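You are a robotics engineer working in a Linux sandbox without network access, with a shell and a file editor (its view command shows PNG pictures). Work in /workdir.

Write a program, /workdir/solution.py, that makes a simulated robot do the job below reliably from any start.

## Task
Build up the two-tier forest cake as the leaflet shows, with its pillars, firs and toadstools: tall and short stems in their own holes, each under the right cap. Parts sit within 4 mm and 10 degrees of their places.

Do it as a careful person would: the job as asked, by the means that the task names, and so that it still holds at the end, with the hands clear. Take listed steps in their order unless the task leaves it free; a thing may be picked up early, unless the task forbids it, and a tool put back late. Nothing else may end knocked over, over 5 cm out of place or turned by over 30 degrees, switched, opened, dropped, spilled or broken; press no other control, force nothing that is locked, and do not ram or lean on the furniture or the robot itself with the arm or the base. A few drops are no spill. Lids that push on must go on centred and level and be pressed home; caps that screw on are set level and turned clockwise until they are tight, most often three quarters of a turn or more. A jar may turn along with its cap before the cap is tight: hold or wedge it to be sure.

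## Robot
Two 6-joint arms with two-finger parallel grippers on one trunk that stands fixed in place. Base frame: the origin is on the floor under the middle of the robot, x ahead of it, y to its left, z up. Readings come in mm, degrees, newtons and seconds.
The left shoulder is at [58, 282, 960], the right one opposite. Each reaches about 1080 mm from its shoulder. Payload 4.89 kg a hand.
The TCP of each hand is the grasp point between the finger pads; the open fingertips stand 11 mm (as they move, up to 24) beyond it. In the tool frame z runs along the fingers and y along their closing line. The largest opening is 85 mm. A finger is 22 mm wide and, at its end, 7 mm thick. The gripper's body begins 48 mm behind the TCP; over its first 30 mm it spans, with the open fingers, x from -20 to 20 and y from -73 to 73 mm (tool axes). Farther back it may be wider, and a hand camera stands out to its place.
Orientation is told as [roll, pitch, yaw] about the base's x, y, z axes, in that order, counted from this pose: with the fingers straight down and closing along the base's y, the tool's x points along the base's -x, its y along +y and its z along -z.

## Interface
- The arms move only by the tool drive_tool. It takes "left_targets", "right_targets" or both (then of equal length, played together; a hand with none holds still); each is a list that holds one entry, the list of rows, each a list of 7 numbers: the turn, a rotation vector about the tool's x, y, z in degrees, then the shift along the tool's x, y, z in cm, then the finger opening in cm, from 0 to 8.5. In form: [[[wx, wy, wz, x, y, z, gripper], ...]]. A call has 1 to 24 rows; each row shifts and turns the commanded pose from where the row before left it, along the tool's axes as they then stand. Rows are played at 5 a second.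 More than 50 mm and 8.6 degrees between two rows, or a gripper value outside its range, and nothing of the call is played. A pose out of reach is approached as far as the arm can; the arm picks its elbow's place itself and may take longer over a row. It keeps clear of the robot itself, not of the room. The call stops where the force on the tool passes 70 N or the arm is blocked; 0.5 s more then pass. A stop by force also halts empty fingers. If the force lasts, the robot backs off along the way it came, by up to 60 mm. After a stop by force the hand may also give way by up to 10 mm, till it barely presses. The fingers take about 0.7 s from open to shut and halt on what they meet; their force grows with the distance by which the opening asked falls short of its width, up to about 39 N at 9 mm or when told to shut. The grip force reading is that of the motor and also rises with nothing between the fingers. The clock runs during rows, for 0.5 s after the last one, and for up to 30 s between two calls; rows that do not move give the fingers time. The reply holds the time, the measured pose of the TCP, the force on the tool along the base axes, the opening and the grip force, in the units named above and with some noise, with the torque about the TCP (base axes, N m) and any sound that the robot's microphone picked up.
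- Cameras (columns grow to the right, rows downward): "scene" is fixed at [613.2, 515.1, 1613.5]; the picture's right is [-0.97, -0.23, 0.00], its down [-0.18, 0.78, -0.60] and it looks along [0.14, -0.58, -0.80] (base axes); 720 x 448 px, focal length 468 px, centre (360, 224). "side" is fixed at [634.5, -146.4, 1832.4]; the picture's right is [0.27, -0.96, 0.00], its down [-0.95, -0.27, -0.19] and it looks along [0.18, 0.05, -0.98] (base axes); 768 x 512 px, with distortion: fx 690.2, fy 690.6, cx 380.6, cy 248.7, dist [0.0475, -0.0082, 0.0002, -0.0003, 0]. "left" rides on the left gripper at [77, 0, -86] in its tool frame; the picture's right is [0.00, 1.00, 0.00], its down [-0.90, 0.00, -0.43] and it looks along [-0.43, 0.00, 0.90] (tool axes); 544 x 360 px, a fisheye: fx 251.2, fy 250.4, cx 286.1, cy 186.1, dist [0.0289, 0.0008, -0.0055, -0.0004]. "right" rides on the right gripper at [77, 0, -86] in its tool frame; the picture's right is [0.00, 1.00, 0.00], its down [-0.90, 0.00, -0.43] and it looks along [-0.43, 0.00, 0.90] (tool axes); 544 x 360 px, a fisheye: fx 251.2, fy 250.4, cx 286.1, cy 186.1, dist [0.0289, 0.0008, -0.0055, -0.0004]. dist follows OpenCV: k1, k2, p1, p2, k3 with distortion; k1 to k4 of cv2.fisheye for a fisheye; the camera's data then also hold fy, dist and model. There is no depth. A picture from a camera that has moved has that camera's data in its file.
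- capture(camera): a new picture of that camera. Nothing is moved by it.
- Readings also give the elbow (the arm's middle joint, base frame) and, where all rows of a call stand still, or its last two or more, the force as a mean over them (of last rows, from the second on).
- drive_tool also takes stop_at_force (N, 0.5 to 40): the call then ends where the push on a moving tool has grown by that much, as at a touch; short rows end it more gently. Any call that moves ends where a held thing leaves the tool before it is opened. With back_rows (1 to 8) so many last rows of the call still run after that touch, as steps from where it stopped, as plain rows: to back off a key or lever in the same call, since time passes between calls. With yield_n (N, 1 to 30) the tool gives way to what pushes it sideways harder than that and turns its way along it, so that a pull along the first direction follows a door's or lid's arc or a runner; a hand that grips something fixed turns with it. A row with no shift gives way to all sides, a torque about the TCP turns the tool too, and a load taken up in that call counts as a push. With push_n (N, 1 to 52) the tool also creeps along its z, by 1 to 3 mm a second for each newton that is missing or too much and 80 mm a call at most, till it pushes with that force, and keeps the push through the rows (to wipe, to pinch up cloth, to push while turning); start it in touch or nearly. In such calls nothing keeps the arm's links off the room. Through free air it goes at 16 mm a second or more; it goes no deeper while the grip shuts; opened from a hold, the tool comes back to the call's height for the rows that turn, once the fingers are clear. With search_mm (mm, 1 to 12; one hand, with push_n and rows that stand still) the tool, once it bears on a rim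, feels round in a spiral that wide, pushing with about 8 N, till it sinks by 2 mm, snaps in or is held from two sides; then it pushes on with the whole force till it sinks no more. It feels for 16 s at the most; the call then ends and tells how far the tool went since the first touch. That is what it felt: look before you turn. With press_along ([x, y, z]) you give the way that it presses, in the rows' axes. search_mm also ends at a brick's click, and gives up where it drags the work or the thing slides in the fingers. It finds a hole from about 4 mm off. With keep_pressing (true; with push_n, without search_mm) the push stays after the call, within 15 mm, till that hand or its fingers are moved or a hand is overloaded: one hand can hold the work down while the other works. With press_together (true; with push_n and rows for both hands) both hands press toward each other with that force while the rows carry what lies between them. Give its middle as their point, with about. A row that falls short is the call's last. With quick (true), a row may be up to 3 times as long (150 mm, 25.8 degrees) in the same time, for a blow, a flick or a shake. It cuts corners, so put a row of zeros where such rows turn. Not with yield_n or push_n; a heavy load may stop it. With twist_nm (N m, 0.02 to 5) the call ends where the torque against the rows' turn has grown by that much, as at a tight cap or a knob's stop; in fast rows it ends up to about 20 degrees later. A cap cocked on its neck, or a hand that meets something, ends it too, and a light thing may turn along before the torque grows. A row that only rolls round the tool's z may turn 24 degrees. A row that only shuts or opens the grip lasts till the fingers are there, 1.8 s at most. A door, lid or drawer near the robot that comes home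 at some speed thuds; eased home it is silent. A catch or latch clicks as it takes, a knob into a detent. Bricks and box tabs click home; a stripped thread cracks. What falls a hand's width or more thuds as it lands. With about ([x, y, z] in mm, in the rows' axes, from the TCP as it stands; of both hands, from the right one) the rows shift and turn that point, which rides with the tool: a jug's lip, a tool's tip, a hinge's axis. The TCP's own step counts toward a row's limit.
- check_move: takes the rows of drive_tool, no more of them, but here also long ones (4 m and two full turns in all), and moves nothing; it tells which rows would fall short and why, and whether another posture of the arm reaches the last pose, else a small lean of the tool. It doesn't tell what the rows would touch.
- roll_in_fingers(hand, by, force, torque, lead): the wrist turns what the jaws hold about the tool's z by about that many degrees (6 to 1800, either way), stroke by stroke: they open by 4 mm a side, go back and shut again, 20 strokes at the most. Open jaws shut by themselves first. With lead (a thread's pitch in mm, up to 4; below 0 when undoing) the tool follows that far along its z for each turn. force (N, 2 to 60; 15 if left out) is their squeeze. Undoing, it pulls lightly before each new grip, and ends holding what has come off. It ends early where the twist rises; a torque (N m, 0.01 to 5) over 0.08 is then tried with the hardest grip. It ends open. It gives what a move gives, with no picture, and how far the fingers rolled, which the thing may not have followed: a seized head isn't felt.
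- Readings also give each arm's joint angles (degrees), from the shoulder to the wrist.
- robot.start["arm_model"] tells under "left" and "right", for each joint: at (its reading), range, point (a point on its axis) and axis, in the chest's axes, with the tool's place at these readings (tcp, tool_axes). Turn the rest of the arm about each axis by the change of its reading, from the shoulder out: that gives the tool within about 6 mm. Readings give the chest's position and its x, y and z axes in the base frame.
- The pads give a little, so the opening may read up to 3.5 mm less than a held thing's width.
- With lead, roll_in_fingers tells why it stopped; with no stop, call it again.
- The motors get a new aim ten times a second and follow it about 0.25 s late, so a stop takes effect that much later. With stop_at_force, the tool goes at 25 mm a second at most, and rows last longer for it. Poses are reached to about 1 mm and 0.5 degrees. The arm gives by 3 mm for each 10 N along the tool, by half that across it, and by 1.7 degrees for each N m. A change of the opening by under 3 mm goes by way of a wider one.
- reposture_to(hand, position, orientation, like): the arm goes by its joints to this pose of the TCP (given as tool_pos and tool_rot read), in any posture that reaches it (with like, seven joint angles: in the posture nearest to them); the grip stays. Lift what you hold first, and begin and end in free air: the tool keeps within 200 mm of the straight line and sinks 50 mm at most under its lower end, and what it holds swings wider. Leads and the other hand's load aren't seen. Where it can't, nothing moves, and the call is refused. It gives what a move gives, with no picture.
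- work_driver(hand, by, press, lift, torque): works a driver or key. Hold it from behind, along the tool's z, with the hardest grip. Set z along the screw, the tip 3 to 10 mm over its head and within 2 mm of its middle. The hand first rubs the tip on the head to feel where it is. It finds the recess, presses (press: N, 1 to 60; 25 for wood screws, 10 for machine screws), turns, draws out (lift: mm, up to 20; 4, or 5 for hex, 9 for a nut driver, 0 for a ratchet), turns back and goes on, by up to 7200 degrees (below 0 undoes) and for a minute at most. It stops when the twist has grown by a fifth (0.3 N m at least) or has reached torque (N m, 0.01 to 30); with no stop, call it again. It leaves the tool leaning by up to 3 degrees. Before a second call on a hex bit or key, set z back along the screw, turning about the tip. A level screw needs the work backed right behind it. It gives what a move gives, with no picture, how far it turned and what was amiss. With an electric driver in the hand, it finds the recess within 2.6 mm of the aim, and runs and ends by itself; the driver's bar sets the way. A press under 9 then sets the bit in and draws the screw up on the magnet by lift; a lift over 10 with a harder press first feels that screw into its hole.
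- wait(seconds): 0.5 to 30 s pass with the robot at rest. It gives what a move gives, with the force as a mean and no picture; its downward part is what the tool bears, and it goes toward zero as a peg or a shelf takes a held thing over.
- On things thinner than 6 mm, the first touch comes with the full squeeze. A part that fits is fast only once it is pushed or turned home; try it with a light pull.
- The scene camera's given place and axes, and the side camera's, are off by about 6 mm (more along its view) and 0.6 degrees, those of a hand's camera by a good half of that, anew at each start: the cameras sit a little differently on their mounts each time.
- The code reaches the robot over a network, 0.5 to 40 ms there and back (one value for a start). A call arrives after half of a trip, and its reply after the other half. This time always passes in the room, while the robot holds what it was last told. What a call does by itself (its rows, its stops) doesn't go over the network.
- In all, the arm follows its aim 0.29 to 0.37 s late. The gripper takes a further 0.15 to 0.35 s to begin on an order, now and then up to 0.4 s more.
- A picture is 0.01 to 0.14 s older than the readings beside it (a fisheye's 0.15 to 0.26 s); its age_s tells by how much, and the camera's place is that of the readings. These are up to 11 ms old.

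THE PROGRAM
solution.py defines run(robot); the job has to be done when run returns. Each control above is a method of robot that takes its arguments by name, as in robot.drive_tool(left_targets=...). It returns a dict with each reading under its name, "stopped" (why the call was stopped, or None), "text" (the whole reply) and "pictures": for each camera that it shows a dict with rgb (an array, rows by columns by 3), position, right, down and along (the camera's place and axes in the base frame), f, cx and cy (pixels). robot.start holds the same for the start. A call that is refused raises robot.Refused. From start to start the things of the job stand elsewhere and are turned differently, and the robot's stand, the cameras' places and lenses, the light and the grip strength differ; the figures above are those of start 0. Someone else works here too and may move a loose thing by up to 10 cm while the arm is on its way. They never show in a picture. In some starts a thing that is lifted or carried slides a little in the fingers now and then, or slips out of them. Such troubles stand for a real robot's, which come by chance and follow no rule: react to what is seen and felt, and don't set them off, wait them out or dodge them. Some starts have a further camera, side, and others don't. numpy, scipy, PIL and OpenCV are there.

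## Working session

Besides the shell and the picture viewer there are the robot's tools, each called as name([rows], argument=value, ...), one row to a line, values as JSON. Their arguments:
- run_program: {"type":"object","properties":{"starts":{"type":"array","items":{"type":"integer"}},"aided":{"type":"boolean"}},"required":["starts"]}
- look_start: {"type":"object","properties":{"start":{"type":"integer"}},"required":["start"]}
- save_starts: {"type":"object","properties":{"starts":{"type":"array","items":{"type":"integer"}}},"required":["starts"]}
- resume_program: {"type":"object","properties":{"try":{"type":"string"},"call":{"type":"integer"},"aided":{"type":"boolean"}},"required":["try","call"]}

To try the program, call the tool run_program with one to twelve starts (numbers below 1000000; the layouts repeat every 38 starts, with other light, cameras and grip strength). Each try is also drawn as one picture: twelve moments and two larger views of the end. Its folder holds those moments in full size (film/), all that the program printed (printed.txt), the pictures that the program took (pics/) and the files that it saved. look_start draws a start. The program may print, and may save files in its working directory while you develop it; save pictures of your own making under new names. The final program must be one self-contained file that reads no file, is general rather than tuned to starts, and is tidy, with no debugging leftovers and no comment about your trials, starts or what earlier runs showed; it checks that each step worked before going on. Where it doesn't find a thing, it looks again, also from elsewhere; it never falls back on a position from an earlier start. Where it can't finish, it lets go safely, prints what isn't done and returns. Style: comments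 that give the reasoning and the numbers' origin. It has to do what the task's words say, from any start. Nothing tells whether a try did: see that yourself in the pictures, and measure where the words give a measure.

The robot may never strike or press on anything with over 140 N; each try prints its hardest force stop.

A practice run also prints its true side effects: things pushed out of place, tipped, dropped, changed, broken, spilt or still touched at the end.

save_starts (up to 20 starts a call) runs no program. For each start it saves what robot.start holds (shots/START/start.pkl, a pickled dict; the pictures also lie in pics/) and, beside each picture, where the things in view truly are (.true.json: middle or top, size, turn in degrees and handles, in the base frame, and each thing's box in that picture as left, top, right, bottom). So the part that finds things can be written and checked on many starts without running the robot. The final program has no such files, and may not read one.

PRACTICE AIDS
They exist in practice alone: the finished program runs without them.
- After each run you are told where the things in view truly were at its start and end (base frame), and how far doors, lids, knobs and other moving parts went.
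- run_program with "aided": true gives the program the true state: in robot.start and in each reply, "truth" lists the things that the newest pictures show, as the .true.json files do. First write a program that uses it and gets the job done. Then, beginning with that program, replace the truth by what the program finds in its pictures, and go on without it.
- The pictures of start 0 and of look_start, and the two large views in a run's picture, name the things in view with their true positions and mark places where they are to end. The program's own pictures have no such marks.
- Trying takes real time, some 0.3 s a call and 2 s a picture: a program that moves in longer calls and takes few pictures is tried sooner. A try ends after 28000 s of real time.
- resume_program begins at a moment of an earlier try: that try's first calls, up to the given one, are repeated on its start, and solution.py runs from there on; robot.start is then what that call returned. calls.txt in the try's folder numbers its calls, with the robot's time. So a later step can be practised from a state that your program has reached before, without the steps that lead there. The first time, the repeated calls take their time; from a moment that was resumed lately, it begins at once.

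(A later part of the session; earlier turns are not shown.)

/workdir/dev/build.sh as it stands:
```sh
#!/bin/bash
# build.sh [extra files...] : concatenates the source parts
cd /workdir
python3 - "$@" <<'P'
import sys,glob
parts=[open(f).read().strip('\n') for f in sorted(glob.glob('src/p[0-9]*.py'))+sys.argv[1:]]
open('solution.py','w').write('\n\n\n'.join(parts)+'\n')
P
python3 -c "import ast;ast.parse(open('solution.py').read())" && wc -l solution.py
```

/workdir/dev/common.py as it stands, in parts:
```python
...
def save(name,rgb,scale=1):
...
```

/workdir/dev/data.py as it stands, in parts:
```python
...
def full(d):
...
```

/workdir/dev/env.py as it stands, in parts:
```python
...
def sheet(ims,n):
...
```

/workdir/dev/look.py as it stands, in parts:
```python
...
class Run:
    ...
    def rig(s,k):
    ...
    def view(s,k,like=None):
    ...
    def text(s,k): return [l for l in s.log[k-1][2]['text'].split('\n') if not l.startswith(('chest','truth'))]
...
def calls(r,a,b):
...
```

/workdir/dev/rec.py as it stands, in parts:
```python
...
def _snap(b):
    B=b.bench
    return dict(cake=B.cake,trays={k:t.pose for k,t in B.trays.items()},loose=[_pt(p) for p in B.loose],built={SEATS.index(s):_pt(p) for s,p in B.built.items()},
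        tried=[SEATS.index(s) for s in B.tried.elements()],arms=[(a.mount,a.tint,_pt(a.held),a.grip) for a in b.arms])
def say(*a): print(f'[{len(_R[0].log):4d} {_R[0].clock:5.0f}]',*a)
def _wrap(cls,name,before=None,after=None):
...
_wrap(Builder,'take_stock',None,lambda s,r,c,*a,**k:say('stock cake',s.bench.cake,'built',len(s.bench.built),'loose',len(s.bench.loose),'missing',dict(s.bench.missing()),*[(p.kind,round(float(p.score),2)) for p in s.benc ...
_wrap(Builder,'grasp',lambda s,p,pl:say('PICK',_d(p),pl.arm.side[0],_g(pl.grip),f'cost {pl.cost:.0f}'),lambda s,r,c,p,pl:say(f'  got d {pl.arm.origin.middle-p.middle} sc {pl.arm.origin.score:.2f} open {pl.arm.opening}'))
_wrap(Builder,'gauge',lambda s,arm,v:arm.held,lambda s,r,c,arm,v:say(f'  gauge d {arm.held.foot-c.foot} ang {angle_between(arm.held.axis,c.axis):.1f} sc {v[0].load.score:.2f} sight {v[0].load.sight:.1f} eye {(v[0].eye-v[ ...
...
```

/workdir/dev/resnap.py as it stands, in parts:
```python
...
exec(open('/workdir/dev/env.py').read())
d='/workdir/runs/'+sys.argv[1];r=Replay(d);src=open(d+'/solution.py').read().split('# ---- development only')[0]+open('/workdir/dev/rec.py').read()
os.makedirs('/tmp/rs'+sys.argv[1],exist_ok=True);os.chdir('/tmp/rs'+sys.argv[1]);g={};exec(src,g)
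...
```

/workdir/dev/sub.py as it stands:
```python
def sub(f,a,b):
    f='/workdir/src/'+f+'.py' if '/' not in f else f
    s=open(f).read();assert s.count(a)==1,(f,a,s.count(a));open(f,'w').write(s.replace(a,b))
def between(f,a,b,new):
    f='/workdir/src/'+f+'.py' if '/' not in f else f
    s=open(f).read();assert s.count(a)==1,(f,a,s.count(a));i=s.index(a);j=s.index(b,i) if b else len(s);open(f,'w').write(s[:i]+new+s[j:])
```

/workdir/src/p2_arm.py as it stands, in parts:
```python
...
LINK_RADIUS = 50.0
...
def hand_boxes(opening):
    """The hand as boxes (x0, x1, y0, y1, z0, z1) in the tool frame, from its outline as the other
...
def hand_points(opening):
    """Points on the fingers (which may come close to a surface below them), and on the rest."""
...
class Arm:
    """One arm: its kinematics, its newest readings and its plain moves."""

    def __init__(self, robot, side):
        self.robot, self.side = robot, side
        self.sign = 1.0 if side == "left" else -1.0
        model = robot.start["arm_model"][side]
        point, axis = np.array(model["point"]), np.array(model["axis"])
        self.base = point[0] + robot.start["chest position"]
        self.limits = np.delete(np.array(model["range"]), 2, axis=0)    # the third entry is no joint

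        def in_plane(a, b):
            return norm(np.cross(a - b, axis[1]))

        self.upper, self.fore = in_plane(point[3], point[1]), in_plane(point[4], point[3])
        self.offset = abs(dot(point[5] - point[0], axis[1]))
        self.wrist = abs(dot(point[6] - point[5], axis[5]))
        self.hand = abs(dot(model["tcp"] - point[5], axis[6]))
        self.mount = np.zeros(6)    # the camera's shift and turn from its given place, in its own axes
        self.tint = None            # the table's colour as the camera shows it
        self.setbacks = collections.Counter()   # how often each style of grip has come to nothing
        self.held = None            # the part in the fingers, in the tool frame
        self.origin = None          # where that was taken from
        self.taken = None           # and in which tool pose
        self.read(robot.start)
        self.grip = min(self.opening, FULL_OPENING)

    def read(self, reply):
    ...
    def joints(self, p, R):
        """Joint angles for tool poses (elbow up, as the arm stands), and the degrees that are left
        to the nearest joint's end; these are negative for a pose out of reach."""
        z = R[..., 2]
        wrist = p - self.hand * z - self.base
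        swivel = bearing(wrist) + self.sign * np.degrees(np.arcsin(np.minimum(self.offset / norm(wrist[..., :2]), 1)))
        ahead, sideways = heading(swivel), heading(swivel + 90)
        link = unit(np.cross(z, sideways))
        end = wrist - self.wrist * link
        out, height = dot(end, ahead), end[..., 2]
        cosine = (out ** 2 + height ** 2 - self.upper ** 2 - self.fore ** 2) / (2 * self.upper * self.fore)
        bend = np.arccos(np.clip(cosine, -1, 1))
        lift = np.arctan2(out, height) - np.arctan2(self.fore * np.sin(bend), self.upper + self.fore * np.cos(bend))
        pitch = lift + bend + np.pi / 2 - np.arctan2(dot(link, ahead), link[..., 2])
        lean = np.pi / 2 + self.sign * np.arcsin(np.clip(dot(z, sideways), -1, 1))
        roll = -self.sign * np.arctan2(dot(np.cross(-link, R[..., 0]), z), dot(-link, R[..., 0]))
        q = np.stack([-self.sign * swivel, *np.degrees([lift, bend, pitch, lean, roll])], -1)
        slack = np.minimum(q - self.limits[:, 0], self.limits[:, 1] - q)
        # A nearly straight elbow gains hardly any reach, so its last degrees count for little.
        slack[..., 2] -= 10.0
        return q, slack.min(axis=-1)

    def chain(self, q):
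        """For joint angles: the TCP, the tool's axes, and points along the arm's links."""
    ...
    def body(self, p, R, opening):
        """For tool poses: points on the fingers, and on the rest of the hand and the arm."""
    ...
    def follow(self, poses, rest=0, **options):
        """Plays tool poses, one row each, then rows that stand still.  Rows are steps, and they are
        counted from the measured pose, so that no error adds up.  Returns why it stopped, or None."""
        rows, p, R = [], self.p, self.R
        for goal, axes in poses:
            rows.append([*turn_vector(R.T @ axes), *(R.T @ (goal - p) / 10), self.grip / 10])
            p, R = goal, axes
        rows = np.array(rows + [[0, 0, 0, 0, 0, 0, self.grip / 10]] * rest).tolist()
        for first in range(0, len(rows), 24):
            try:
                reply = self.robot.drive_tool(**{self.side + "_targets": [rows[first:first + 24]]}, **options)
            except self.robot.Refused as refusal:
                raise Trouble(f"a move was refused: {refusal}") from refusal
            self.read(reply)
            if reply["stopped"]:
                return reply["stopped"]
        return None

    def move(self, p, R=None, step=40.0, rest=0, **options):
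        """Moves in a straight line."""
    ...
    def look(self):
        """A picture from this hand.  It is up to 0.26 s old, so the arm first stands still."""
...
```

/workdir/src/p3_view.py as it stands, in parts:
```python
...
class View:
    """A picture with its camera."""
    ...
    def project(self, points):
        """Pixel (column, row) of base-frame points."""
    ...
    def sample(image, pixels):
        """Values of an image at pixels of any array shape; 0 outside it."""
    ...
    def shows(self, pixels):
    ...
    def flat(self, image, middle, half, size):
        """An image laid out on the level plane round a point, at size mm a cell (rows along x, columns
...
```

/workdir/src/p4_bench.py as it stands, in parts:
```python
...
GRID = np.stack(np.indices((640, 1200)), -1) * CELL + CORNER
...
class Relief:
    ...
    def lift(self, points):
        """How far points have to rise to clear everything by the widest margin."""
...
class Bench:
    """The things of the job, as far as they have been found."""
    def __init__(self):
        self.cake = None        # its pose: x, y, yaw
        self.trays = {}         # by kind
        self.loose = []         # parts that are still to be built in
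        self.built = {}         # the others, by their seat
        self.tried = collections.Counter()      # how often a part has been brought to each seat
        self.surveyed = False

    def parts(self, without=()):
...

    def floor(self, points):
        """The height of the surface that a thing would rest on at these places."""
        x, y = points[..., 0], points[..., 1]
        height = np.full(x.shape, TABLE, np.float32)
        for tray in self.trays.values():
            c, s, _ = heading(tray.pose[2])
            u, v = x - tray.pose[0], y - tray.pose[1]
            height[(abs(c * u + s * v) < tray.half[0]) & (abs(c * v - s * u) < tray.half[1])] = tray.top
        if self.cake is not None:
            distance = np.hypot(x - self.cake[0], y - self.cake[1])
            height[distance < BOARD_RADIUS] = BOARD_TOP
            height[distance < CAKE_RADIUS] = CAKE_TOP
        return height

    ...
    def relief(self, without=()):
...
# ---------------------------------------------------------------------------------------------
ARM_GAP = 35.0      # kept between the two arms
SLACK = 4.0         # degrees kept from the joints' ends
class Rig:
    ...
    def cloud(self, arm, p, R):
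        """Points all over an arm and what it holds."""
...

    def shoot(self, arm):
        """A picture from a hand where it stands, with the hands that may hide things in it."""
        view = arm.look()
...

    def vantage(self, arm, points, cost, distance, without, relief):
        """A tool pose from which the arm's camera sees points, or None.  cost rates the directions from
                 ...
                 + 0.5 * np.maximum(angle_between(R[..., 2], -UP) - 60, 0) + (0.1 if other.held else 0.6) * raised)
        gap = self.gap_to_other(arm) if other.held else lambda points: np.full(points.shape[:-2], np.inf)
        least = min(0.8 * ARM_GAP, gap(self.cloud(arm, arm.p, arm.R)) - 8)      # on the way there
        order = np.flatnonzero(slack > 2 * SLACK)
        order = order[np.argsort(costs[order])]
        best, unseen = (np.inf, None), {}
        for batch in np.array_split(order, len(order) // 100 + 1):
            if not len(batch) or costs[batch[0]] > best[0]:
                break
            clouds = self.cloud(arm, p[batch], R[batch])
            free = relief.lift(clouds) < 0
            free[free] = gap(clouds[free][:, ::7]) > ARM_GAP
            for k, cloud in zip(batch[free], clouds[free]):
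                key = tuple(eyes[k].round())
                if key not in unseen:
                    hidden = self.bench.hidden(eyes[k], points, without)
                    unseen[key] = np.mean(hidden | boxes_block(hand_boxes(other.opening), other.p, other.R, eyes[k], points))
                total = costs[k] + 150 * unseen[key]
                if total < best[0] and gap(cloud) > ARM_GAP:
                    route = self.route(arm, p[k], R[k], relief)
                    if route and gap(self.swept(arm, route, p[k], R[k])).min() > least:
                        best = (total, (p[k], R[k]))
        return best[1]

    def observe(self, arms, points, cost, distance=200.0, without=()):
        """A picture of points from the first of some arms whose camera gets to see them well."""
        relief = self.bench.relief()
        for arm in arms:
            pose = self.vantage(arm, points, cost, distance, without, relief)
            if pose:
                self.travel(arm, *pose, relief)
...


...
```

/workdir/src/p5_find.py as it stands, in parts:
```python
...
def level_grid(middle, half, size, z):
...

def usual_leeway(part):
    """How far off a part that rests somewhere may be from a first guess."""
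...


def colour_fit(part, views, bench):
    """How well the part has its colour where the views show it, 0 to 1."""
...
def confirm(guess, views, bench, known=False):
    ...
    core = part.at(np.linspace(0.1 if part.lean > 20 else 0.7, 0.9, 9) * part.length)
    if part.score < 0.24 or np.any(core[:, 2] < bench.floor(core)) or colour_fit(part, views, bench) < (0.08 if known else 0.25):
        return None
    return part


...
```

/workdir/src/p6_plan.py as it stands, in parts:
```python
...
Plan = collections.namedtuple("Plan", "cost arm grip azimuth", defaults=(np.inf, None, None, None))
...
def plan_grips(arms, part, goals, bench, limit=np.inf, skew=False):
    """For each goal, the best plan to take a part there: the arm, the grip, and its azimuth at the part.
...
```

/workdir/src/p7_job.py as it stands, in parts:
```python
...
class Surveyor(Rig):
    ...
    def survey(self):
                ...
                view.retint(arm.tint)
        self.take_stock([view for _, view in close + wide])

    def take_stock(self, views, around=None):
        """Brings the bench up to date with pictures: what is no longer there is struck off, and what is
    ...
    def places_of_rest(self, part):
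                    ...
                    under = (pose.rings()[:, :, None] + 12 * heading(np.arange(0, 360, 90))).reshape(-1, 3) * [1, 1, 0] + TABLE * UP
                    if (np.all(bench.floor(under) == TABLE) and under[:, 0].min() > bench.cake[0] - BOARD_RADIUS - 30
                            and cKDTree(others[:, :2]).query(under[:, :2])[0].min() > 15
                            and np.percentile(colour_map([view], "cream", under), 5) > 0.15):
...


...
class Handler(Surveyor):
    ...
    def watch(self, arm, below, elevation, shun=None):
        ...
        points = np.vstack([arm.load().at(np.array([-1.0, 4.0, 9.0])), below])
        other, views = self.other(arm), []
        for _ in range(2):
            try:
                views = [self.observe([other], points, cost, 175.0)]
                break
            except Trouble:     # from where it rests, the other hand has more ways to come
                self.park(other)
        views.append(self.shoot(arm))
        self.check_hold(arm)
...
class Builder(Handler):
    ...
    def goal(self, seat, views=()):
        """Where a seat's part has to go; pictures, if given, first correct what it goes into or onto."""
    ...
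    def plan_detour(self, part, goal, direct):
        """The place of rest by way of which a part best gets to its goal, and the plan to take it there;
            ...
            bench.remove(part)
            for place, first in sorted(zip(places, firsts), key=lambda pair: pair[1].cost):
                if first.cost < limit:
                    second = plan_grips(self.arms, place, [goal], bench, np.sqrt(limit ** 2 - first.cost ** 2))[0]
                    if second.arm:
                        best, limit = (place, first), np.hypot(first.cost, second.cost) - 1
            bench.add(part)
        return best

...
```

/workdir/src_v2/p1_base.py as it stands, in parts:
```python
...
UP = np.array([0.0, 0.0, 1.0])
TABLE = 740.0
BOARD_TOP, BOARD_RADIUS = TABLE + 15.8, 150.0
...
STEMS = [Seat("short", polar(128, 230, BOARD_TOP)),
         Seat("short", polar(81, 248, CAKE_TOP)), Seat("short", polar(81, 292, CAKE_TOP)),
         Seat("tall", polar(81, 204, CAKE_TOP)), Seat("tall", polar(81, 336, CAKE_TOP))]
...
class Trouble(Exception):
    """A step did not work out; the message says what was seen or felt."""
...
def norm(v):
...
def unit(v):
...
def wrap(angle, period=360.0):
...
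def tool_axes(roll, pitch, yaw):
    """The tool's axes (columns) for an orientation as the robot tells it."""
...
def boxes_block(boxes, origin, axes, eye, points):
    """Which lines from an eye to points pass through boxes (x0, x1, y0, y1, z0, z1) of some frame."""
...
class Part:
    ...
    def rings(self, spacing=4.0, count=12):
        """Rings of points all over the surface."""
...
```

```bash
cd /workdir; cat > dev/t4.py <<'E'
exec(open('/workdir/dev/look.py').read())
ims=[]
for d in ('014_start39','014_start60','014_start63','014_start66','014_start73','014_start79'):
    r=Run(d);b=r.rig(r.caps[21]);vs=[r.view(k,b) for k in r.caps[:20]]
    A=[]
    for v in vs:
        im,s=v.flat(v.rgb,np.array([850.,0,TABLE]),(350,750),2.5);im=im*150/np.exp(v.tint).mean();im[~s]=np.nan;A.append(im)
    m=np.nan_to_num(np.nanmedian(A,axis=0)).clip(0,255).astype(np.uint8)
    B=b.bench;g=level_grid((850,0),(350,750),2.5,0.);f=B.floor(g)>TABLE
    for p in B.parts():
        c=((p.rings().reshape(-1,3)[:,:2]-[500,-750])/2.5).astype(int);f[c[:,0],c[:,1]]=True
    i,j=np.nonzero(f);cv2.rectangle(m,(j.min(),i.min()),(j.max(),i.max()),(255,0,0),1)
    ims.append(m[::-1,::-1])
save('a',sheet(ims,2))
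E
python3 dev/t4.py 2>&1 | tail -3
```

```text
/workdir/dev/t4.py:8: RuntimeWarning: All-NaN slice encountered
  m=np.nan_to_num(np.nanmedian(A,axis=0)).clip(0,255).astype(np.uint8)
```

View /workdir/v/a.png

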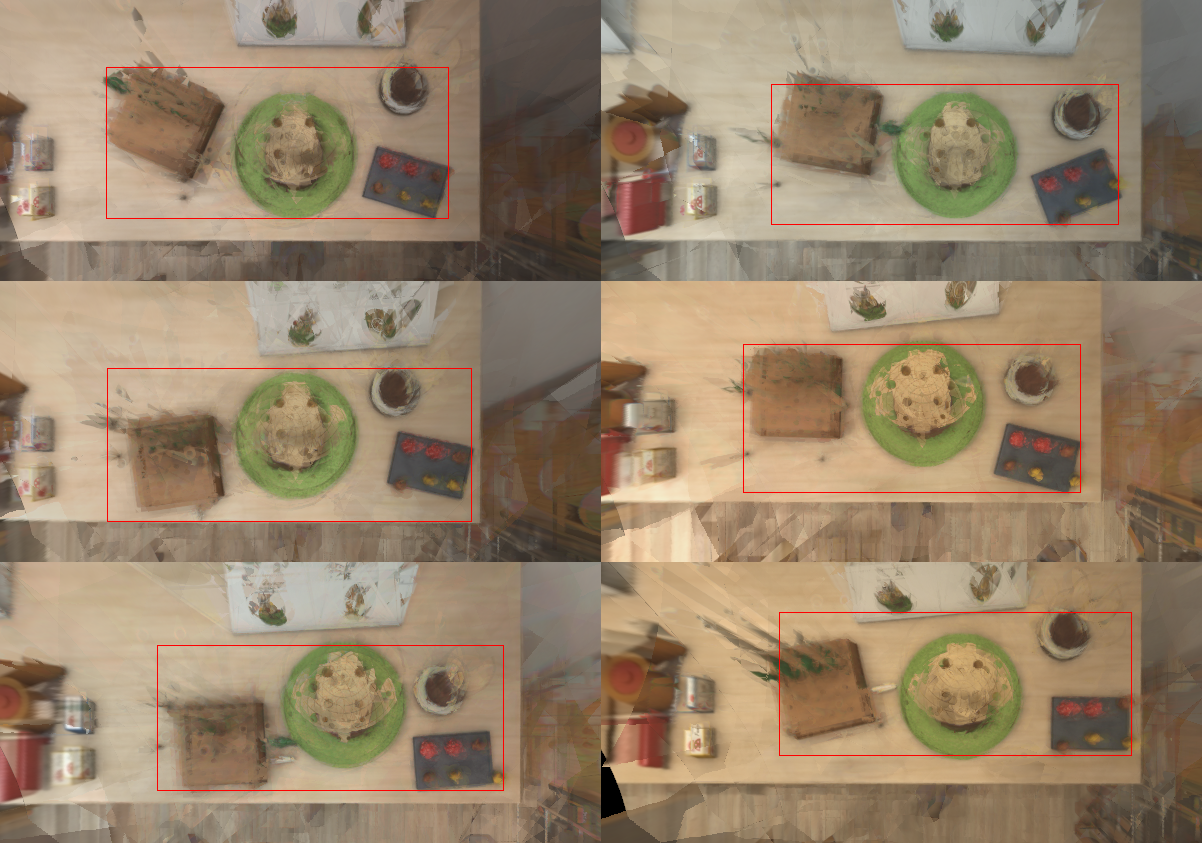

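```bash
cd /workdir; cat > dev/t4.py <<'E'
exec(open('/workdir/dev/look.py').read())
import warnings;warnings.simplefilter('ignore')
def find_table(views,bench,show=False):
    size=4.0
    taken=GRID[bench.floor(GRID)>TABLE]
    low,high=taken.min(0),taken.max(0)
    out=[]
    for k,sign in ((0,-1),(0,1),(1,-1),(1,1)):
        start=(low if sign<0 else high)[k]
        steps=start+sign*np.arange(-12,160,3.0)
        P=np.full((len(steps),120,3),TABLE);P[...,k]=steps[:,None];P[...,1-k]=np.linspace(low[1-k],high[1-k],120)
        D=[]
        for v in views:
            px=v.project(P);c=v.sample(v.log,px);s=v.shows(px)
            d=c[2:]-c[:-2];d[~(s[2:]&s[:-2])]=np.nan;D.append(d)
        prof=norm(np.nanmedian(np.concatenate(D,axis=1),axis=1))
        j=np.nanargmax(prof);out.append((round(start),round(steps[j+1]),round(float(prof[j]),2),round(float(np.nanmedian(prof)),3)))
    return out
for d in sorted(glob.glob('/workdir/runs/01[0134]_*')):
    try: r=Run(os.path.basename(d));b=r.rig(r.caps[21]);vs=[r.view(k,b) for k in r.caps[:20]]
    except Exception as e: print(d,e);continue
    print(d[-12:],find_table(vs,b.bench))
r=Run('014_start39');b=r.rig(682)
def gap(b):
    S=[]
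    for a in b.arms:
        h=np.vstack(hand_points(round(a.opening)))@a.R.T+a.p;S.append((h,a.chain(a.joints(a.p,a.R)[0])[2]))
    return [[round(cKDTree(x).query(y)[0].min()) for x in S[0]] for y in S[1]],round(cKDTree(b.cloud(b.arms[0],b.arms[0].p,b.arms[0].R)).query(b.cloud(b.arms[1],b.arms[1].p,b.arms[1].R))[0].min())
for k in (676,677,678,679,680,711):
    [a.read(r.log[k-1][2]) for a in b.arms];print(k,gap(b))
print(r.text(678)[-1], r.text(715))
E
python3 dev/t4.py 2>&1 | cut -c1-1200
```

```text
/workdir/runs/010_start2 3
/workdir/runs/010_start22 3
/workdir/runs/010_start6 3
s/011_start0 [(616, 598, 0.34, 0.002), (978, 969, 0.03, 0.01), (-496, -602, 0.31, 0.005), (254, 266, 0.02, 0.007)]
/011_start26 [(634, 598, 0.54, 0.005), (962, 1028, 0.04, 0.011), (-596, -650, 0.47, 0.003), (204, 210, 0.02, 0.005)]
/011_start34 [(630, 597, 0.74, 0.006), (986, 1046, 0.03, 0.006), (-496, -550, 0.58, 0.003), (340, 496, 0.02, 0.006)]
/011_start37 [(658, 598, 0.5, 0.005), (1000, 1054, 0.05, 0.01), (-414, -501, 0.41, 0.003), (354, 351, 0.02, 0.005)]
/013_start41 [(717, 648, 0.66, 0.008), (1016, 1046, 0.02, 0.005), (-564, -600, 0.39, 0.003), (303, 459, 0.04, 0.004)]
/014_start39 [(656, 598, 0.78, 0.007), (1017, 1080, 0.12, 0.007), (-370, -448, 0.55, 0.005), (450, 606, 0.04, 0.005)]
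/014_start60 [(642, 597, 0.47, 0.005), (992, 1064, 0.05, 0.012), (-544, -602, 0.38, 0.003), (274, 272, 0.01, 0.004)]
/014_start63 [(636, 597, 0.46, 0.007), (963, 966, 0.03, 0.005), (-428, -452, 0.32, 0.003), (414, 420, 0.02, 0.003)]
/014_start66 [(672, 648, 0.4, 0.005), (1044, 1095, 0.03, 0.006), (-444, -498, 0.28, 0.003), (352, 374, 0.02, 0.006)]
/014_start73 [(634, 598, 0.34, 0.002), (993, 996, 0.02, 0.004), (-477, -549, 0.31, 0.004), (292, 308, 0.02, 0.004)]
/014_start79 [(717, 648, 0.51, 0.006), (1016, 1046, 0.02, 0.006), (-564, -600, 0.35, 0.003), (304, 460, 0.04, 0.005)]
676 ([[80, 82], [160, 134]], 45)
677 ([[81, 80], [160, 132]], 44)
678 ([[59, 59], [141, 113]], 25)
679 ([[59, 59], [141, 113]], 25)
680 ([[99, 104], [221, 213]], 70)
711 ([[2, 79], [136, 119]], 2)
right joints allow a turn about the tool's z of: [250.0, -10.0] ['clock: 965.7', 'left_tool_pos: [794.8, 230.4, 901.0]', 'left_tool_rot: [1.0, -21.3, 71.2]', 'left_force: [-0.7, -0.4, -0.2]', 'left_torque: [-0.01, -0.01, 0.01]', 'left_opening: 36.4', 'left_grip_force: 0.1', 'left_joint angles: [11.0, 42.6, 0.0, 69.9, 114.4, 111.2, 82.0]', 'left_elbow: [338.0, 356.1, 1274.0]', 'right_tool_pos: [478.3, -523.9, 1039.4]', 'right_tool_rot: [1.7, -0.4, -0.3]', 'right_force: [0.6, 0.1, -0.2]', 'right_torque: [0.01, -0.01, -0.01]', 'right_opening: 38.2', 'right_grip_force: 0.0', 'right_joint angles: [-33.0, -9.5, 0.0, 113.8, 103.8, 88.4, -32.7]', 'right_elbow: [5.0, -376.9, 1376.2]', "right joints allow a turn about the tool's z of: [200.0, -140.0]", 'stops so far: 2, the hardest at 100 N']
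```

```bash
cd /workdir; cat > dev/t4.py <<'E'
exec(open('/workdir/dev/look.py').read())
r=Run('014_start39')
calls(r,722,740);calls(r,779,793)
print([l for l in r.text(724) if 'joint' in l])
E
python3 dev/t4.py 2>&1 | cut -c1-200; sed -n 1,400p runs/014_start39/calls.txt | head -3; grep -n -i refus runs/014_start39/calls.txt | head
```

```text
722 l 1 g36 975.6 [748.0, 305.8, 892.3] [-28.1, -30.0, 33.7] [0.6, -0.1, 0.1] 36.4 stops so far: 2, the hardest at 100 N
723 capture left
724 l 4 g38 977.7 [748.0, 305.8, 892.3] [-28.1, -30.0, 33.7] [0.7, -0.2, -0.7] 38.4 stops so far: 2, the hardest at 100 N
725 l 12 g38 980.8 [785.0, 287.6, 880.3] [-0.4, 30.0, 89.8] [-1.2, -1.1, -1.1] 38.4 stops so far: 2, the hardest at 100 N
726 l 1 g38 981.6 [785.0, 287.7, 880.2] [-0.5, 30.0, 89.7] [-0.3, -0.7, 0.0] 38.4 stops so far: 2, the hardest at 100 N
727 capture left
728 l 1 g38 982.7 [785.1, 287.6, 880.1] [0.3, 29.8, 90.1] [1.6, -1.3, -0.3] 38.4 stops so far: 2, the hardest at 100 N
729 l 1 g38 983.5 [786.8, 286.4, 880.1] [0.3, 29.8, 90.1] [0.4, -0.2, -0.2] 38.4 stops so far: 2, the hardest at 100 N
730 l 3 g38 stop_at_force=4.0 987.6 [788.1, 286.6, 794.7] [0.0, 30.3, 89.9] [0.3, -1.3, 0.1] 38.4 stops so far: 2, the hardest at 100 N
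731 l 1 g38 988.4 [784.2, 287.0, 794.7] [-0.2, 29.6, 89.8] [0.6, -0.7, -0.3] 38.4 stops so far: 2, the hardest at 100 N
732 l 1 g38 989.3 [784.9, 287.4, 794.9] [0.3, 29.8, 90.6] [0.2, -0.9, 0.5] 38.4 stops so far: 2, the hardest at 100 N
733 l 1 g38 990.1 [786.3, 287.4, 794.8] [0.0, 30.3, 89.9] [0.0, 0.1, 0.9] 38.4 stops so far: 2, the hardest at 100 N
734 l 1 g38 990.9 [785.3, 286.5, 794.5] [-0.2, 29.6, 89.8] [-0.3, -0.5, -0.1] 38.4 stops so far: 2, the hardest at 100 N
735 l 4 g0 992.8 [785.3, 286.5, 794.5] [-0.2, 29.6, 89.8] [-0.4, -0.4, 1.4] 28.7 stops so far: 2, the hardest at 100 N
736 l 3 g0 994.0 [785.3, 286.5, 814.4] [-0.2, 29.6, 89.8] [0.0, -0.2, -0.1] 28.7 stops so far: 2, the hardest at 100 N
737 l 1 g0 994.9 [785.4, 286.9, 824.0] [-0.2, 29.6, 89.8] [-0.2, 0.3, -0.2] 28.7 stops so far: 2, the hardest at 100 N
738 l 24 g0 1000.3 [768.7, 34.6, 944.0] [11.7, 4.3, -78.9] [0.0, 0.0, -0.2] 28.7 stops so far: 2, the hardest at 100 N
739 l 11 g0 1003.2 [725.8, -88.7, 864.9] [0.1, 29.7, -149.8] [0.5, 0.2, 0.1] 28.7 stops so far: 2, the hardest at 100 N
740 l 2 g0 1004.2 [729.9, -89.5, 809.3] [0.1, 29.6, -150.2] [1.0, 0.7, 0.1] 28.7 stops so far: 2, the hardest at 100 N
779 l 1 g38 1055.1 [967.7, 439.3, 772.7] [15.1, -11.3, -113.9] [1.0, -1.2, 0.0] 38.6 stops so far: 2, the hardest at 100 N
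780 l 1 g38 1055.9 [967.6, 439.4, 771.5] [15.1, -11.3, -113.9] [0.3, -0.2, -0.3] 38.6 stops so far: 2, the hardest at 100 N
781 l 4 g0 1057.7 [968.3, 439.7, 771.4] [14.8, -11.7, -113.8] [-0.2, 0.0, 0.3] 28.6 stops so far: 2, the hardest at 100 N
782 l 1 g0 1058.6 [968.6, 439.7, 780.8] [14.8, -11.7, -113.8] [0.2, 0.0, -0.7] 28.6 stops so far: 2, the hardest at 100 N
783 r 9 g38 1061.2 [810.3, -10.1, 979.1] [7.3, 4.6, -28.5] [-0.7, 0.2, 0.4] 38.2 stops so far: 2, the hardest at 100 N
784 r 1 g38 1062.1 [810.5, -10.9, 978.7] [7.4, 4.8, -28.3] [-0.5, 0.7, 0.3] 38.2 stops so far: 2, the hardest at 100 N
785 capture right
786 l 2 g0 1063.2 [968.6, 439.7, 780.6] [14.8, -11.7, -113.9] [-0.5, 1.3, -0.5] 28.6 stops so far: 2, the hardest at 100 N
787 r 9 g38 1065.8 [827.8, 256.5, 902.4] [31.1, 14.8, -66.2] [0.7, 0.2, 0.4] 38.2 stops so far: 2, the hardest at 100 N
788 r 1 g38 1066.6 [827.7, 256.5, 902.0] [31.2, 14.9, -66.1] [-0.1, 0.1, -0.1] 38.2 stops so far: 2, the hardest at 100 N
789 capture right
790 r 18 g38 1071.2 [724.2, -302.4, 901.5] [13.4, 9.7, -56.7] [0.3, -0.3, -0.2] 38.2 stops so far: 2, the hardest at 100 N
791 r 1 g38 1072.0 [724.6, -301.9, 901.7] [13.2, 9.7, -56.7] [0.6, 0.0, -1.0] 38.2 stops so far: 2, the hardest at 100 N
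792 capture right
793 l 2 g0 1073.3 [967.6, 438.9, 826.2] [14.7, -11.7, -113.8] [0.3, -0.1, -0.2] 28.6 stops so far: 2, the hardest at 100 N
['left_joint angles: [-6.0, 29.9, 0.0, 113.3, 181.8, 77.8, 24.3]', 'right_joint angles: [-33.0, -9.9, 0.0, 111.2, 100.6, 88.5, -32.6]', "left joints allow a turn about the tool's z of: [200.0, -150.0]
1 2.9 s drive_tool
2 3.8 s drive_tool
3 3.8 s capture
```

```bash
cd /workdir; cat > dev/t4.py <<'E'
exec(open('/workdir/dev/look.py').read())
r=Run('014_start39')
calls(r,740,759)
for k in range(740,748): print(k,[l for l in r.text(k) if 'joint angles' in l])
b=r.rig(740)
for k in (740,741,742):
  for a in b.arms:
    if 'left_tool_pos' in r.log[k-1][2]: a.read(r.log[k-1][2]);print(k,a.joints(a.p,a.R))
E
python3 dev/t4.py 2>&1 | sed 's/stops so far: 2, the hardest at 100 N//' | cut -c1-260
```

```text
740 l 2 g0 1004.2 [729.9, -89.5, 809.3] [0.1, 29.6, -150.2] [1.0, 0.7, 0.1] 28.7 
741 r 16 g38 1008.2 [813.4, -194.0, 848.8] [55.0, 1.1, 1.4] [-0.5, -0.5, 0.5] 38.2 
742 r 1 g38 1009.0 [808.4, -193.9, 845.8] [55.1, 0.9, 1.3] [0.0, 0.0, 0.9] 38.2 
743 r 1 g38 1009.9 [808.4, -193.9, 845.8] [55.1, 0.9, 1.3] [-0.6, 0.1, 0.5] 38.2 
744 capture right
745 l 1 g0 1010.8 [730.1, -89.4, 808.9] [0.1, 29.5, -150.2] [0.1, 0.7, 0.5] 28.7 
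746 capture left
747 l 1 g0 1012.6 [729.0, -89.0, 808.6] [0.1, 30.0, -150.2] [0.4, 0.4, -0.9] 28.7 
748 l 1 g0 1013.5 [729.1, -89.0, 797.1] [-0.5, 30.1, -150.5] [-0.1, -0.2, -0.1] 28.7 
749 l 1 g0 1014.3 [728.9, -88.9, 797.1] [0.1, 29.5, -150.2] [-0.6, -1.5, -0.8] 28.7 
750 l 1 g0 1015.1 [728.8, -89.1, 797.0] [0.1, 30.0, -150.2] [0.2, 0.2, -0.3] 28.7 
751 l 1 g0 1016.0 [728.4, -90.6, 795.6] [0.1, 30.0, -150.3] [-0.7, -0.7, 0.5] 28.7 
752 l 2 g0 stop_at_force=4.0 1017.1 [729.0, -89.5, 791.6] [0.1, 30.0, -150.3] [-0.4, -0.1, 0.1] 28.7  stopped in row 2 (left hand): the force on the tool changed by as much as was asked; the commanded pose now lies on the row's line
753 l 2 g0 stop_at_force=9.0 1018.3 [729.3, -89.6, 782.4] [0.1, 30.2, -150.2] [-1.4, 1.8, 7.7] 28.7 
754 l 4 g37 1020.5 [729.3, -89.6, 782.4] [0.1, 30.0, -150.2] [-0.1, -1.3, 0.9] 36.1 
755 l 6 g37 1022.4 [730.1, -90.4, 857.5] [0.1, 30.0, -150.2] [-0.3, -0.9, -0.4] 36.1 
756 l 1 g37 1023.2 [730.1, -90.4, 857.3] [0.1, 30.0, -150.2] [0.8, 0.3, 0.9] 36.1 
757 capture left
758 r 1 g38 1024.1 [808.4, -193.8, 845.8] [55.1, 0.9, 1.3] [-0.4, -0.8, -0.3] 38.2 
759 capture right
740 ['left_joint angles: [35.5, 56.6, 0.0, 63.6, 133.7, 116.6, -118.0]', 'right_joint angles: [-33.0, -9.9, 0.0, 111.2, 100.6, 88.5, -32.7]']
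741 ['left_joint angles: [35.5, 56.7, 0.0, 63.5, 133.6, 116.6, -118.0]', 'right_joint angles: [-8.0, 50.4, 0.0, 73.6, 109.8, 36.2, -16.1]']
742 ['left_joint angles: [35.5, 56.7, 0.0, 63.5, 133.6, 116.6, -118.0]', 'right_joint angles: [-8.1, 50.0, 0.0, 75.0, 111.0, 36.1, -16.1]']
743 ['left_joint angles: [35.5, 56.7, 0.0, 63.5, 133.6, 116.6, -118.0]', 'right_joint angles: [-8.1, 50.0, 0.0, 75.0, 110.9, 36.1, -16.1]']
744 []
745 ['left_joint angles: [35.5, 56.7, 0.0, 63.5, 133.6, 116.6, -118.0]', 'right_joint angles: [-8.1, 50.0, 0.0, 75.0, 110.9, 36.1, -16.1]']
746 []
747 ['left_joint angles: [35.6, 56.6, 0.0, 64.0, 134.2, 117.0, -117.9]', 'right_joint angles: [-8.1, 50.0, 0.0, 75.0, 110.9, 36.1, -16.1]']
740 (array([  35.52,   56.6 ,   63.63,  133.67,  116.62, -117.9 ]), np.float64(51.63226606432387))
740 (array([-32.96,  -9.92, 111.27, 100.66,  88.55, -32.67]), np.float64(42.72763616755971))
741 (array([  35.48,   56.62,   63.61,  133.64,  116.52, -117.92]), np.float64(51.61187455683293))
741 (array([ -8.05,  50.36,  73.6 , 109.74,  36.27, -16.1 ]), np.float64(61.59714951510986))
742 (array([  35.49,   56.63,   63.59,  133.63,  116.53, -117.91]), np.float64(51.59298406429886))
742 (array([ -8.12,  49.96,  75.05, 110.96,  36.14, -16.12]), np.float64(62.04339558103961))
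```

```bash
cd /workdir; cp -r src src_v3; cat > dev/e.py <<'E'
exec(open('/workdir/dev/sub.py').read())
sub('p2_arm','''    def __init__(self, robot, side):
        self.robot, self.side = robot, side
''','''    def __init__(self, robot, side, both):
        self.robot, self.side, self.both = robot, side, both
''')
sub('p2_arm','''            self.read(reply)
            if reply["stopped"]:''','''            for arm in self.both:
                arm.read(reply)
            if reply["stopped"]:''')
sub('p2_arm','''        q = np.stack([-self.sign * swivel, *np.degrees([lift, bend, pitch, lean, roll])], -1)
''','''        q = np.stack([-self.sign * swivel, *np.degrees([lift, bend, pitch, lean, roll])], -1)
        q = self.limits.mean(axis=1) + wrap(q - self.limits.mean(axis=1))
''')
between('p4_bench','ARM_GAP = 35.0','    def shoot(self, arm):','''ARM_GAP = 30.0      # kept between the two arms; the robot itself stops them at about 10
SLACK = 4.0         # degrees kept from the joints' ends
PARKING = np.array([480.0, 520.0, 1050.0])      # of the left hand: clear of the table and of all that the other arm does


class Rig:
    """The two arms over the bench.  One of them is parked, unless it comes to look at a part that the
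    other holds.  It then leaves first, by the way it came, so that the arms never get entangled."""

    def __init__(self, robot):
        self.arms = []
        self.arms += [Arm(robot, side, self.arms) for side in ("left", "right")]
        self.bench = Bench()
        self.visitor = None     # the arm that has come to look

    def other(self, arm):
        return self.arms[arm is self.arms[0]]

    def cloud(self, arm, p, R):
        """Points all over an arm and what it holds."""
        points = list(arm.body(p, R, arm.opening))
        if arm.held:
            points.append(arm.held.rings(8.0, 8).reshape(-1, 3) @ np.swapaxes(R, -1, -2) + p[..., None, :])
        return np.concatenate(points, axis=-2)

    def gap_to_other(self, arm):
        """A function that tells how near an arm in some tool poses comes to the other one, up to ARM_GAP.
        An arm that holds a part is about to go down and then up."""
        def shape(arm, p, R):
            return [(self.cloud(arm, p, R)[:, ::3], 0.0), (arm.chain(arm.joints(p, R)[0])[2], LINK_RADIUS)]

        other = self.other(arm)
        rises = np.linspace(-80 if other.held.kind == "pillar" else -30, 50, 5) if other.held else np.zeros(1)
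        trees = [(cKDTree(points.reshape(-1, 3)), radius)
                 for points, radius in shape(other, other.p + np.outer(rises, UP), np.array([other.R] * len(rises)))]
        return lambda p, R: np.min([tree.query(points, distance_upper_bound=ARM_GAP + mine + theirs)[0].min(axis=-1) - mine - theirs
                                    for points, mine in shape(arm, p, R) for tree, theirs in trees], axis=0).clip(None, ARM_GAP)

    def route(self, arm, p, R, relief, least=ARM_GAP):
        """Poses that lead from above the arm's pose to above a goal and keep at least some gap to the
        other arm, or None.  The joints turn evenly, so none runs into its end; the hand rises once, as
        far as it has to, and sinks once."""
        t, ends = np.linspace(0, 1, 90), np.array([arm.p, arm.p, p, p])
        outward, gap, best = (ends - arm.base) * [1, 1, 0], self.gap_to_other(arm), None
        for draw, tuck in ((0, 0), (0, 25), (90, 0), (180, 0), (180, 35)):
            # An outstretched arm cannot rise: it then bends its elbow on the way, or first draws the hand straight in.
            stops = ends - unit(outward) * np.minimum([0, draw, draw, 0], (norm(outward) - 550).clip(0))[:, None]
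            q, ticks = arm.joints(stops, np.array([arm.R, arm.R, R, R]))[0], [0, draw / 1000, 1 - draw / 1000, 1]
            q = np.stack([np.interp(t, ticks, angles) for angles in q.T], -1)
            places, axes, _ = arm.chain(q + tuck * np.outer(np.sin(np.pi * t), [0, -0.5, 1, 0.5, 0, 0]))
            heights = np.maximum(places[:, 2] + relief.lift(self.cloud(arm, places, axes)),
                                 np.linspace(arm.p[2], p[2], len(t)))
            heights = maximum_filter1d(heights, 3)
            places[:, 2] = np.minimum(np.maximum.accumulate(heights), np.maximum.accumulate(heights[::-1])[::-1])
            if arm.joints(places, axes)[1].min() > 0:
                nearest = gap(np.vstack([np.linspace(arm.p, places[0], 4), places[::2], np.linspace(places[-1], p, 4)]),
                              np.concatenate([[arm.R] * 4, axes[::2], [R] * 4])).min()
                if nearest >= least:
                    best, least = (places, axes), nearest
                if nearest >= ARM_GAP:
                    break
        return best

    def drive(self, arm, p, R, relief, descend=True):
        """Takes a hand to a pose, or to the end of the route straight above it."""
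        route = self.route(arm, p, R, relief, least=ARM_GAP / 3)
        if route is None:
            raise Trouble(f"the {arm.side} arm finds no way to {p.round()}")
        places, axes = route
        # Rows of at most 35 mm and 7.5 degrees; the robot rounds corners, which the margins allow for.
        rotations = Rotation.from_matrix(axes)
        turns = np.degrees((rotations[1:] * rotations[:-1].inv()).magnitude())
        clock = np.r_[0, np.cumsum(np.maximum(norm(np.diff(places, axis=0)) / 35, turns / 7.5) + 1e-6)]
        ticks = np.linspace(0, clock[-1], int(clock[-1]) + 2)[1:]
        rows = zip(np.stack([np.interp(ticks, clock, v) for v in places.T], -1), Slerp(clock, rotations)(ticks).as_matrix())
        stop = (places[0, 2] - arm.p[2] > 2 and arm.move(places[0])) or arm.follow(rows)
        if not stop and descend and norm(arm.p - places[-1]) < 8 and places[-1, 2] - p[2] > 2:
            stop, places = arm.move(p, R), [p]
        if stop or norm(arm.p - places[-1]) > 8:
            raise Trouble(f"the {arm.side} arm did not get to its goal: {stop or 'it fell short'}")

    def park(self, arm):
        if self.visitor not in (None, arm):
            self.park(self.visitor)
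        place = PARKING * [1, arm.sign, 1]
        if norm(arm.p - place) > 20:
            self.drive(arm, place, tool_axes(0, 0, 0), self.bench.relief())
        self.visitor = None

    def make_room(self, arm):
        """Gets ready for an arm to set out: the other is parked, or else this one sets out from its parking."""
        self.park(arm if self.other(arm).held else self.other(arm))

    def travel(self, arm, p, R, relief=None, descend=True):
        self.make_room(arm)
        self.visitor = arm if self.other(arm).held else None
        self.drive(arm, p, R, relief or self.bench.relief(), descend)

''')
between('p4_bench','        gap = self.gap_to_other(arm) if other.held','    def observe(self','''        order = np.flatnonzero(slack > 2 * SLACK)
        order = order[np.argsort(costs[order])]
        gap, best, unseen, blocked = self.gap_to_other(arm), (np.inf, None), {}, 0
        for batch in np.array_split(order, len(order) // 100 + 1):
            if not len(batch) or costs[batch[0]] > best[0] or blocked > 40:
                break
            batch = batch[relief.lift(self.cloud(arm, p[batch], R[batch])) < 0]
            for k in batch[gap(p[batch], R[batch]) >= ARM_GAP] if len(batch) else []:
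                key = tuple(eyes[k].round())
                if key not in unseen:
                    hidden = self.bench.hidden(eyes[k], points, without)
                    unseen[key] = np.mean(hidden | boxes_block(hand_boxes(other.opening), other.p, other.R, eyes[k], points))
                if costs[k] + 150 * unseen[key] < best[0]:
                    if self.route(arm, p[k], R[k], relief):
                        best = (costs[k] + 150 * unseen[key], (p[k], R[k]))
                    else:
                        blocked += 1
        return best[1]

''')
sub('p4_bench','''        for arm in arms:
            pose = self.vantage(''','''        for arm in arms:
            self.make_room(arm)
            pose = self.vantage(''')
sub('p7_job','''        other, views = self.other(arm), []
        for _ in range(2):
            try:
                views = [self.observe([other], points, cost, 175.0)]
                break
            except Trouble:     # from where it rests, the other hand has more ways to come
                self.park(other)
''','''        try:
            views = [self.observe([self.other(arm)], points, cost, 175.0)]
        except Trouble:
            views = []
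            self.park(self.other(arm))
''')
E
python3 dev/e.py; cat dev/t5.py dev/fake.py | head -90
```

```text
exec(open('/workdir/dev/data.py').read())
# planning through whole jobs on detected layouts
def detect(d):
    f=f'/workdir/v/det_{d}.pk'
    if not os.path.exists(f):
        rig,views,T=full(d);B=rig.bench
        for k in TRAYS: B.trays[k]=find_tray(k,views,B)
        find_parts(('pillar','tall','short','fir'),views,B,B.trays['rack'].pose,(220,220))
        find_parts(CAPS+('tier',),views,B,B.trays['slate'].pose+[80,0,0],(300,220))
        pickle.dump((B.cake,{k:t.pose for k,t in B.trays.items()},[(p.kind,p.foot,p.axis) for p in B.loose]),open(f,'wb'))
    c,t,l=pickle.load(open(f,'rb'));rig=Rig(Rb(int(d.split('start')[1])));B=rig.bench
    B.cake=c;B.trays={k:Tray(k,p) for k,p in t.items()};B.loose=[Part(*x) for x in l];B.surveyed=True
    return rig
def desc(g):
    h=g.held;s=g.height
    return f"{np.degrees(np.arcsin(h.axis[0])):.0f}"+(f"@{s:.0f}" if s!=GRIP_HEIGHTS[h.kind][0] else '')
def plan_all(rig):
    B=rig.bench;out=[]
    for step in STEPS:
        for seat in step:
            seats=[s for s in step if s.kind==seat.kind and s not in B.built];parts=[p for p in B.loose if p.kind==seat.kind]
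            goals=[Part(s.kind,on_table(B.cake,s.foot)) for s in seats]
            P=[plan_grips(rig.arms,p,goals,B) for p in parts]
            best=min(itertools.permutations(range(len(parts)),len(seats)),key=lambda o:sum(min(P[i][k].cost,200) for k,i in enumerate(o)))
            pl=P[best[0]][0];p=parts[best[0]]
            if pl.arm:
                if pl.cost>17: out.append(f"{seat.kind[:2]}{'L' if p.lean>45 else ''}:{pl.arm.side[0]}{desc(pl.grip)}/{pl.cost:.0f}")
            else:
                rel=B.relief([p]);ok=lambda q:{a.side[0]:sorted({desc(g) for g in grips(p.kind) if rate_poses(a,g,q,AZIMUTHS,B,rel)[0].min()<99})[:12] for a in rig.arms}
                out.append(f"\n **{seat.kind} {p.foot.round()} {p.axis.round(1)} -> {goals[0].foot.round()} take {ok(p)} leave {ok(goals[0])}\n".replace("'",""))
            B.loose.remove(p);B.built[seat]=goals[0]
    return ' '.join(out)
for d in sys.argv[1:] or RUNS:
    rig=detect(d);t0=time.time();print(d,rig.bench.cake,plan_all(rig),round(time.time()-t0))
"""A kinematic stand-in for the robot: moves are exact, pictures are those of the start."""
class Fake:
    class Refused(Exception): pass
    def __init__(s,n):
        s.start=load(n);s.state={k:v for k,v in s.start.items() if k.startswith(('left_','right_'))};s.n=0;s.rows=0
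        s.pose={a:[np.array(s.start[a+'_tool_pos'],float),tool_axes(*s.start[a+'_tool_rot'])] for a in ('left','right')}
    def drive_tool(s,left_targets=None,right_targets=None,**kw):
        s.n+=1
        for a,t in (('left',left_targets),('right',right_targets)):
            if t is None: continue
            p,R=s.pose[a];assert len(t[0])<=24
            for r in t[0]:
                assert norm(np.array(r[3:6]))<=5 and norm(np.array(r[:3]))<=8.6,r
                p=p+R@r[3:6]*10;R=R@turn(r[:3]);s.state[a+'_opening']=r[6]*10;s.rows+=1
            s.pose[a]=[p,R];s.state[a+'_tool_pos']=p
            s.state[a+'_tool_rot']=Rotation.from_matrix(R@np.diag([-1.,1,-1])).as_euler('xyz',degrees=True)
        return dict(s.state,stopped=None,text='',pictures={})
    def capture(s,camera):
        print('  capture',camera,s.state[camera+'_tool_pos'],s.state[camera+'_tool_rot'],s.n,s.rows,round(time.process_time(),1))
        return dict(s.state,stopped=None,text='',pictures=s.start['pictures'])
```

```bash
cd /workdir; cat > dev/e.py <<'E'
exec(open('/workdir/dev/sub.py').read())
sub('p4_bench','''        def shape(arm, p, R):
            return [(self.cloud(arm, p, R)[:, ::3], 0.0), (arm.chain(arm.joints(p, R)[0])[2], LINK_RADIUS)]
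''','''        def shape(arm, p, R, stride=1):
            return [(self.cloud(arm, p, R)[:, ::stride], 0.0), (arm.chain(arm.joints(p, R)[0])[2], LINK_RADIUS)]
''')
sub('p4_bench','for points, mine in shape(arm, p, R) for','for points, mine in shape(arm, p, R, 2) for')
sub('p4_bench','''        self.trays = {}         # by kind
''','''        self.trays = {}         # by kind
        self.table = np.outer([-1, 1], [np.inf, np.inf])        # its least and greatest x and y
''')
sub('p4_bench','''    def floor(self, points):''','''    def within_table(self, points, margin):
        return np.all((points[..., :2] > self.table[0] + margin) & (points[..., :2] < self.table[1] - margin))

    def floor(self, points):''')
sub('p5_find','''def usual_leeway(part):''','''def find_table(views, bench):
    """Where the table ends, if it does within 160 mm of the things on it.  The robot faces it squarely,
    and its edge is a line at table height across which the colour steps (by 0.3 or more) in all views."""
    taken = GRID[bench.floor(GRID) > TABLE]
    box, table = np.array([taken.min(axis=0), taken.max(axis=0)]), np.outer([-1, 1], [np.inf, np.inf])
    for end, k in np.ndindex(2, 2):
        lines = box[end, k] + (2 * end - 1) * np.arange(-12.0, 160, 3)
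        points = np.full((len(lines), 120, 3), TABLE)
        points[..., k], points[..., 1 - k] = lines[:, None], np.linspace(*box[:, 1 - k], 120)
        pixels = [view.project(points) for view in views]
        colours, seen = (np.concatenate([look(view, at) for view, at in zip(views, pixels)], axis=1)
                         for look in (lambda view, at: view.sample(view.log, at), View.shows))
        steps = [norm(np.median((after - before)[both], axis=0)) if both.any() else 0.0
                 for before, after, both in zip(colours, colours[2:], seen[:-2] & seen[2:])]
        if max(steps) > 0.15:
            table[end, k] = lines[np.argmax(steps) + 1]
    return table


def usual_leeway(part):''')
sub('p5_find','''    if part.score < 0.24 or np.any(core[:, 2] < bench.floor(core)) or colour_fit(part, views, bench) < (0.08 if known else 0.25):
        return None
    return part
''','''    possible = np.all(core[:, 2] >= bench.floor(core)) and bench.within_table(part.middle, 0.0)
    return part if possible and part.score > 0.24 and colour_fit(part, views, bench) > (0.08 if known else 0.25) else None
''')
sub('p7_job','''        self.take_stock([view for _, view in close + wide])
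''','''        views = [view for _, view in close + wide]
        self.take_stock(views)
        bench.table = find_table(views, bench)
''')
sub('p7_job','''                    if (np.all(bench.floor(under) == TABLE) and under[:, 0].min() > bench.cake[0] - BOARD_RADIUS - 30
''','''                    if (np.all(bench.floor(under) == TABLE) and bench.within_table(under, 25.0)
''')
sub('p7_job','''            for place, first in sorted(zip(places, firsts), key=lambda pair: pair[1].cost):
                if first.cost < limit:
                    second = plan_grips(self.arms, place, [goal], bench, np.sqrt(limit ** 2 - first.cost ** 2))[0]
                    if second.arm:
                        best, limit = (place, first), np.hypot(first.cost, second.cost) - 1
''','''            for place, first in sorted(zip(places, firsts), key=lambda pair: pair[1].cost):
                cost = first.cost + norm(place.foot - part.foot) / 100
                if cost < limit:
                    second = plan_grips(self.arms, place, [goal], bench, np.sqrt(limit ** 2 - cost ** 2))[0]
                    if second.arm:
                        best, limit = (place, first), np.hypot(cost, second.cost) - 1
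''')
sub('/workdir/dev/rec.py',"return dict(cake=B.cake,","return dict(table=B.table,cake=B.cake,")
sub('/workdir/dev/look.py',"B.surveyed=True","B.surveyed=True;B.table=st.get('table',B.table)")
sub('/workdir/dev/rec.py',"_wrap(Builder,'grasp',","_wrap(Builder,'survey',None,lambda s,r,c:say('table',s.bench.table.ravel()))\n_wrap(Builder,'grasp',")
E
python3 dev/e.py; cat > dev/t4.py <<'E'
exec(open('/workdir/dev/look.py').read())
r=Run('014_start79');b=r.rig(r.caps[21]);vs=[r.view(k,b) for k in r.caps[:20]]
t0=time.time();T=find_table(vs,b.bench);print(T,time.time()-t0)
k=358;b=r.rig(k);b.bench.table=T;it=iter(r.views(k,2));b.look_at=lambda *a:next(it)
P=[p for p in b.bench.loose if p.kind=='tall'][0]
pl=b.plan_detour(P,b.goal(STEMS[4]),Plan());print(pl[0].foot,pl[0].axis,pl[1].cost,pl[1].arm.side,pl[1].grip.style,time.time()-t0)
r=Run('014_start73');b=r.rig(784);a=b.arms[0];print(a.joints(a.p,a.R),b.route(a,PARKING,tool_axes(0,0,0),b.bench.relief()) is not None)
E
python3 dev/t4.py; (time python3 dev/smoke.py 008_start22) 2>&1 | tail -8 | cut -c1-1500
```

```text
[[ 648. -600.]
 [  inf   inf]] 0.07936406135559082
[756.76 150.86 749.7 ] [-1.    0.   -0.05] 32.05915523754662 left ('tall', -15) 4.251875400543213
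(array([ 31.03,  77.09,  27.49,  14.5 , 148.87,  -0.52]), np.float64(15.494992142184685)) True
pillar r -30 8 | pillar l -30 10 | pillar l -30 8 | pillar l -30 8 | short l -10 8 | short l -10 7 | short r -10 8 | tall l -20 6 | tall r 20 8 | brown r -10@8 9 | yellow r 0@8 9 | brown r 0@8 9 | red r 0@8 9 | yellow r 0@8 9 | fir l -20@44 10 | fir l -30 9 | fir r -30 10 | VACANT 12
fir r 60 33 | tier r -10 5 | red r 0@8 9 | 514 2797 132

real	0m48.351s
user	0m46.978s
sys	0m1.819s
```

```bash
cd /workdir; for d in 009_start26 009_start37; do python3 dev/smoke.py $d 2>&1 | tail -3 | cut -c1-700 & done; wait; dev/build.sh dev/rec.py
```

```text
pillar r -30 12 | pillar r -20 6 | pillar r -30 10 | pillar l -30 9 | short l -20 9 | short l -60@32 27 | VACANT 7
short r 90 29 | short r -60@32 29 | tall l -20 7 | tall r -10 5 | brown r 0@8 11 | yellow r 0@8 9 | brown r 0@8 9 | red r 0@8 9 | yellow r 0@8 9 | fir l 20 11 | fir l -50 21 | fir r -20 6 | fir r -20 8 | tier r -10 5 | red r 0@8 9 | 534 2865 136
VACANT 9
fir l 0 5 | fir r 20@58 29 | VACANT 10
fir l -50@58 38 | fir l -20 6 | fir l -20 8 | tier r -10 5 | red r 0@8 9 | 546 2920 142
2084 solution.py
```

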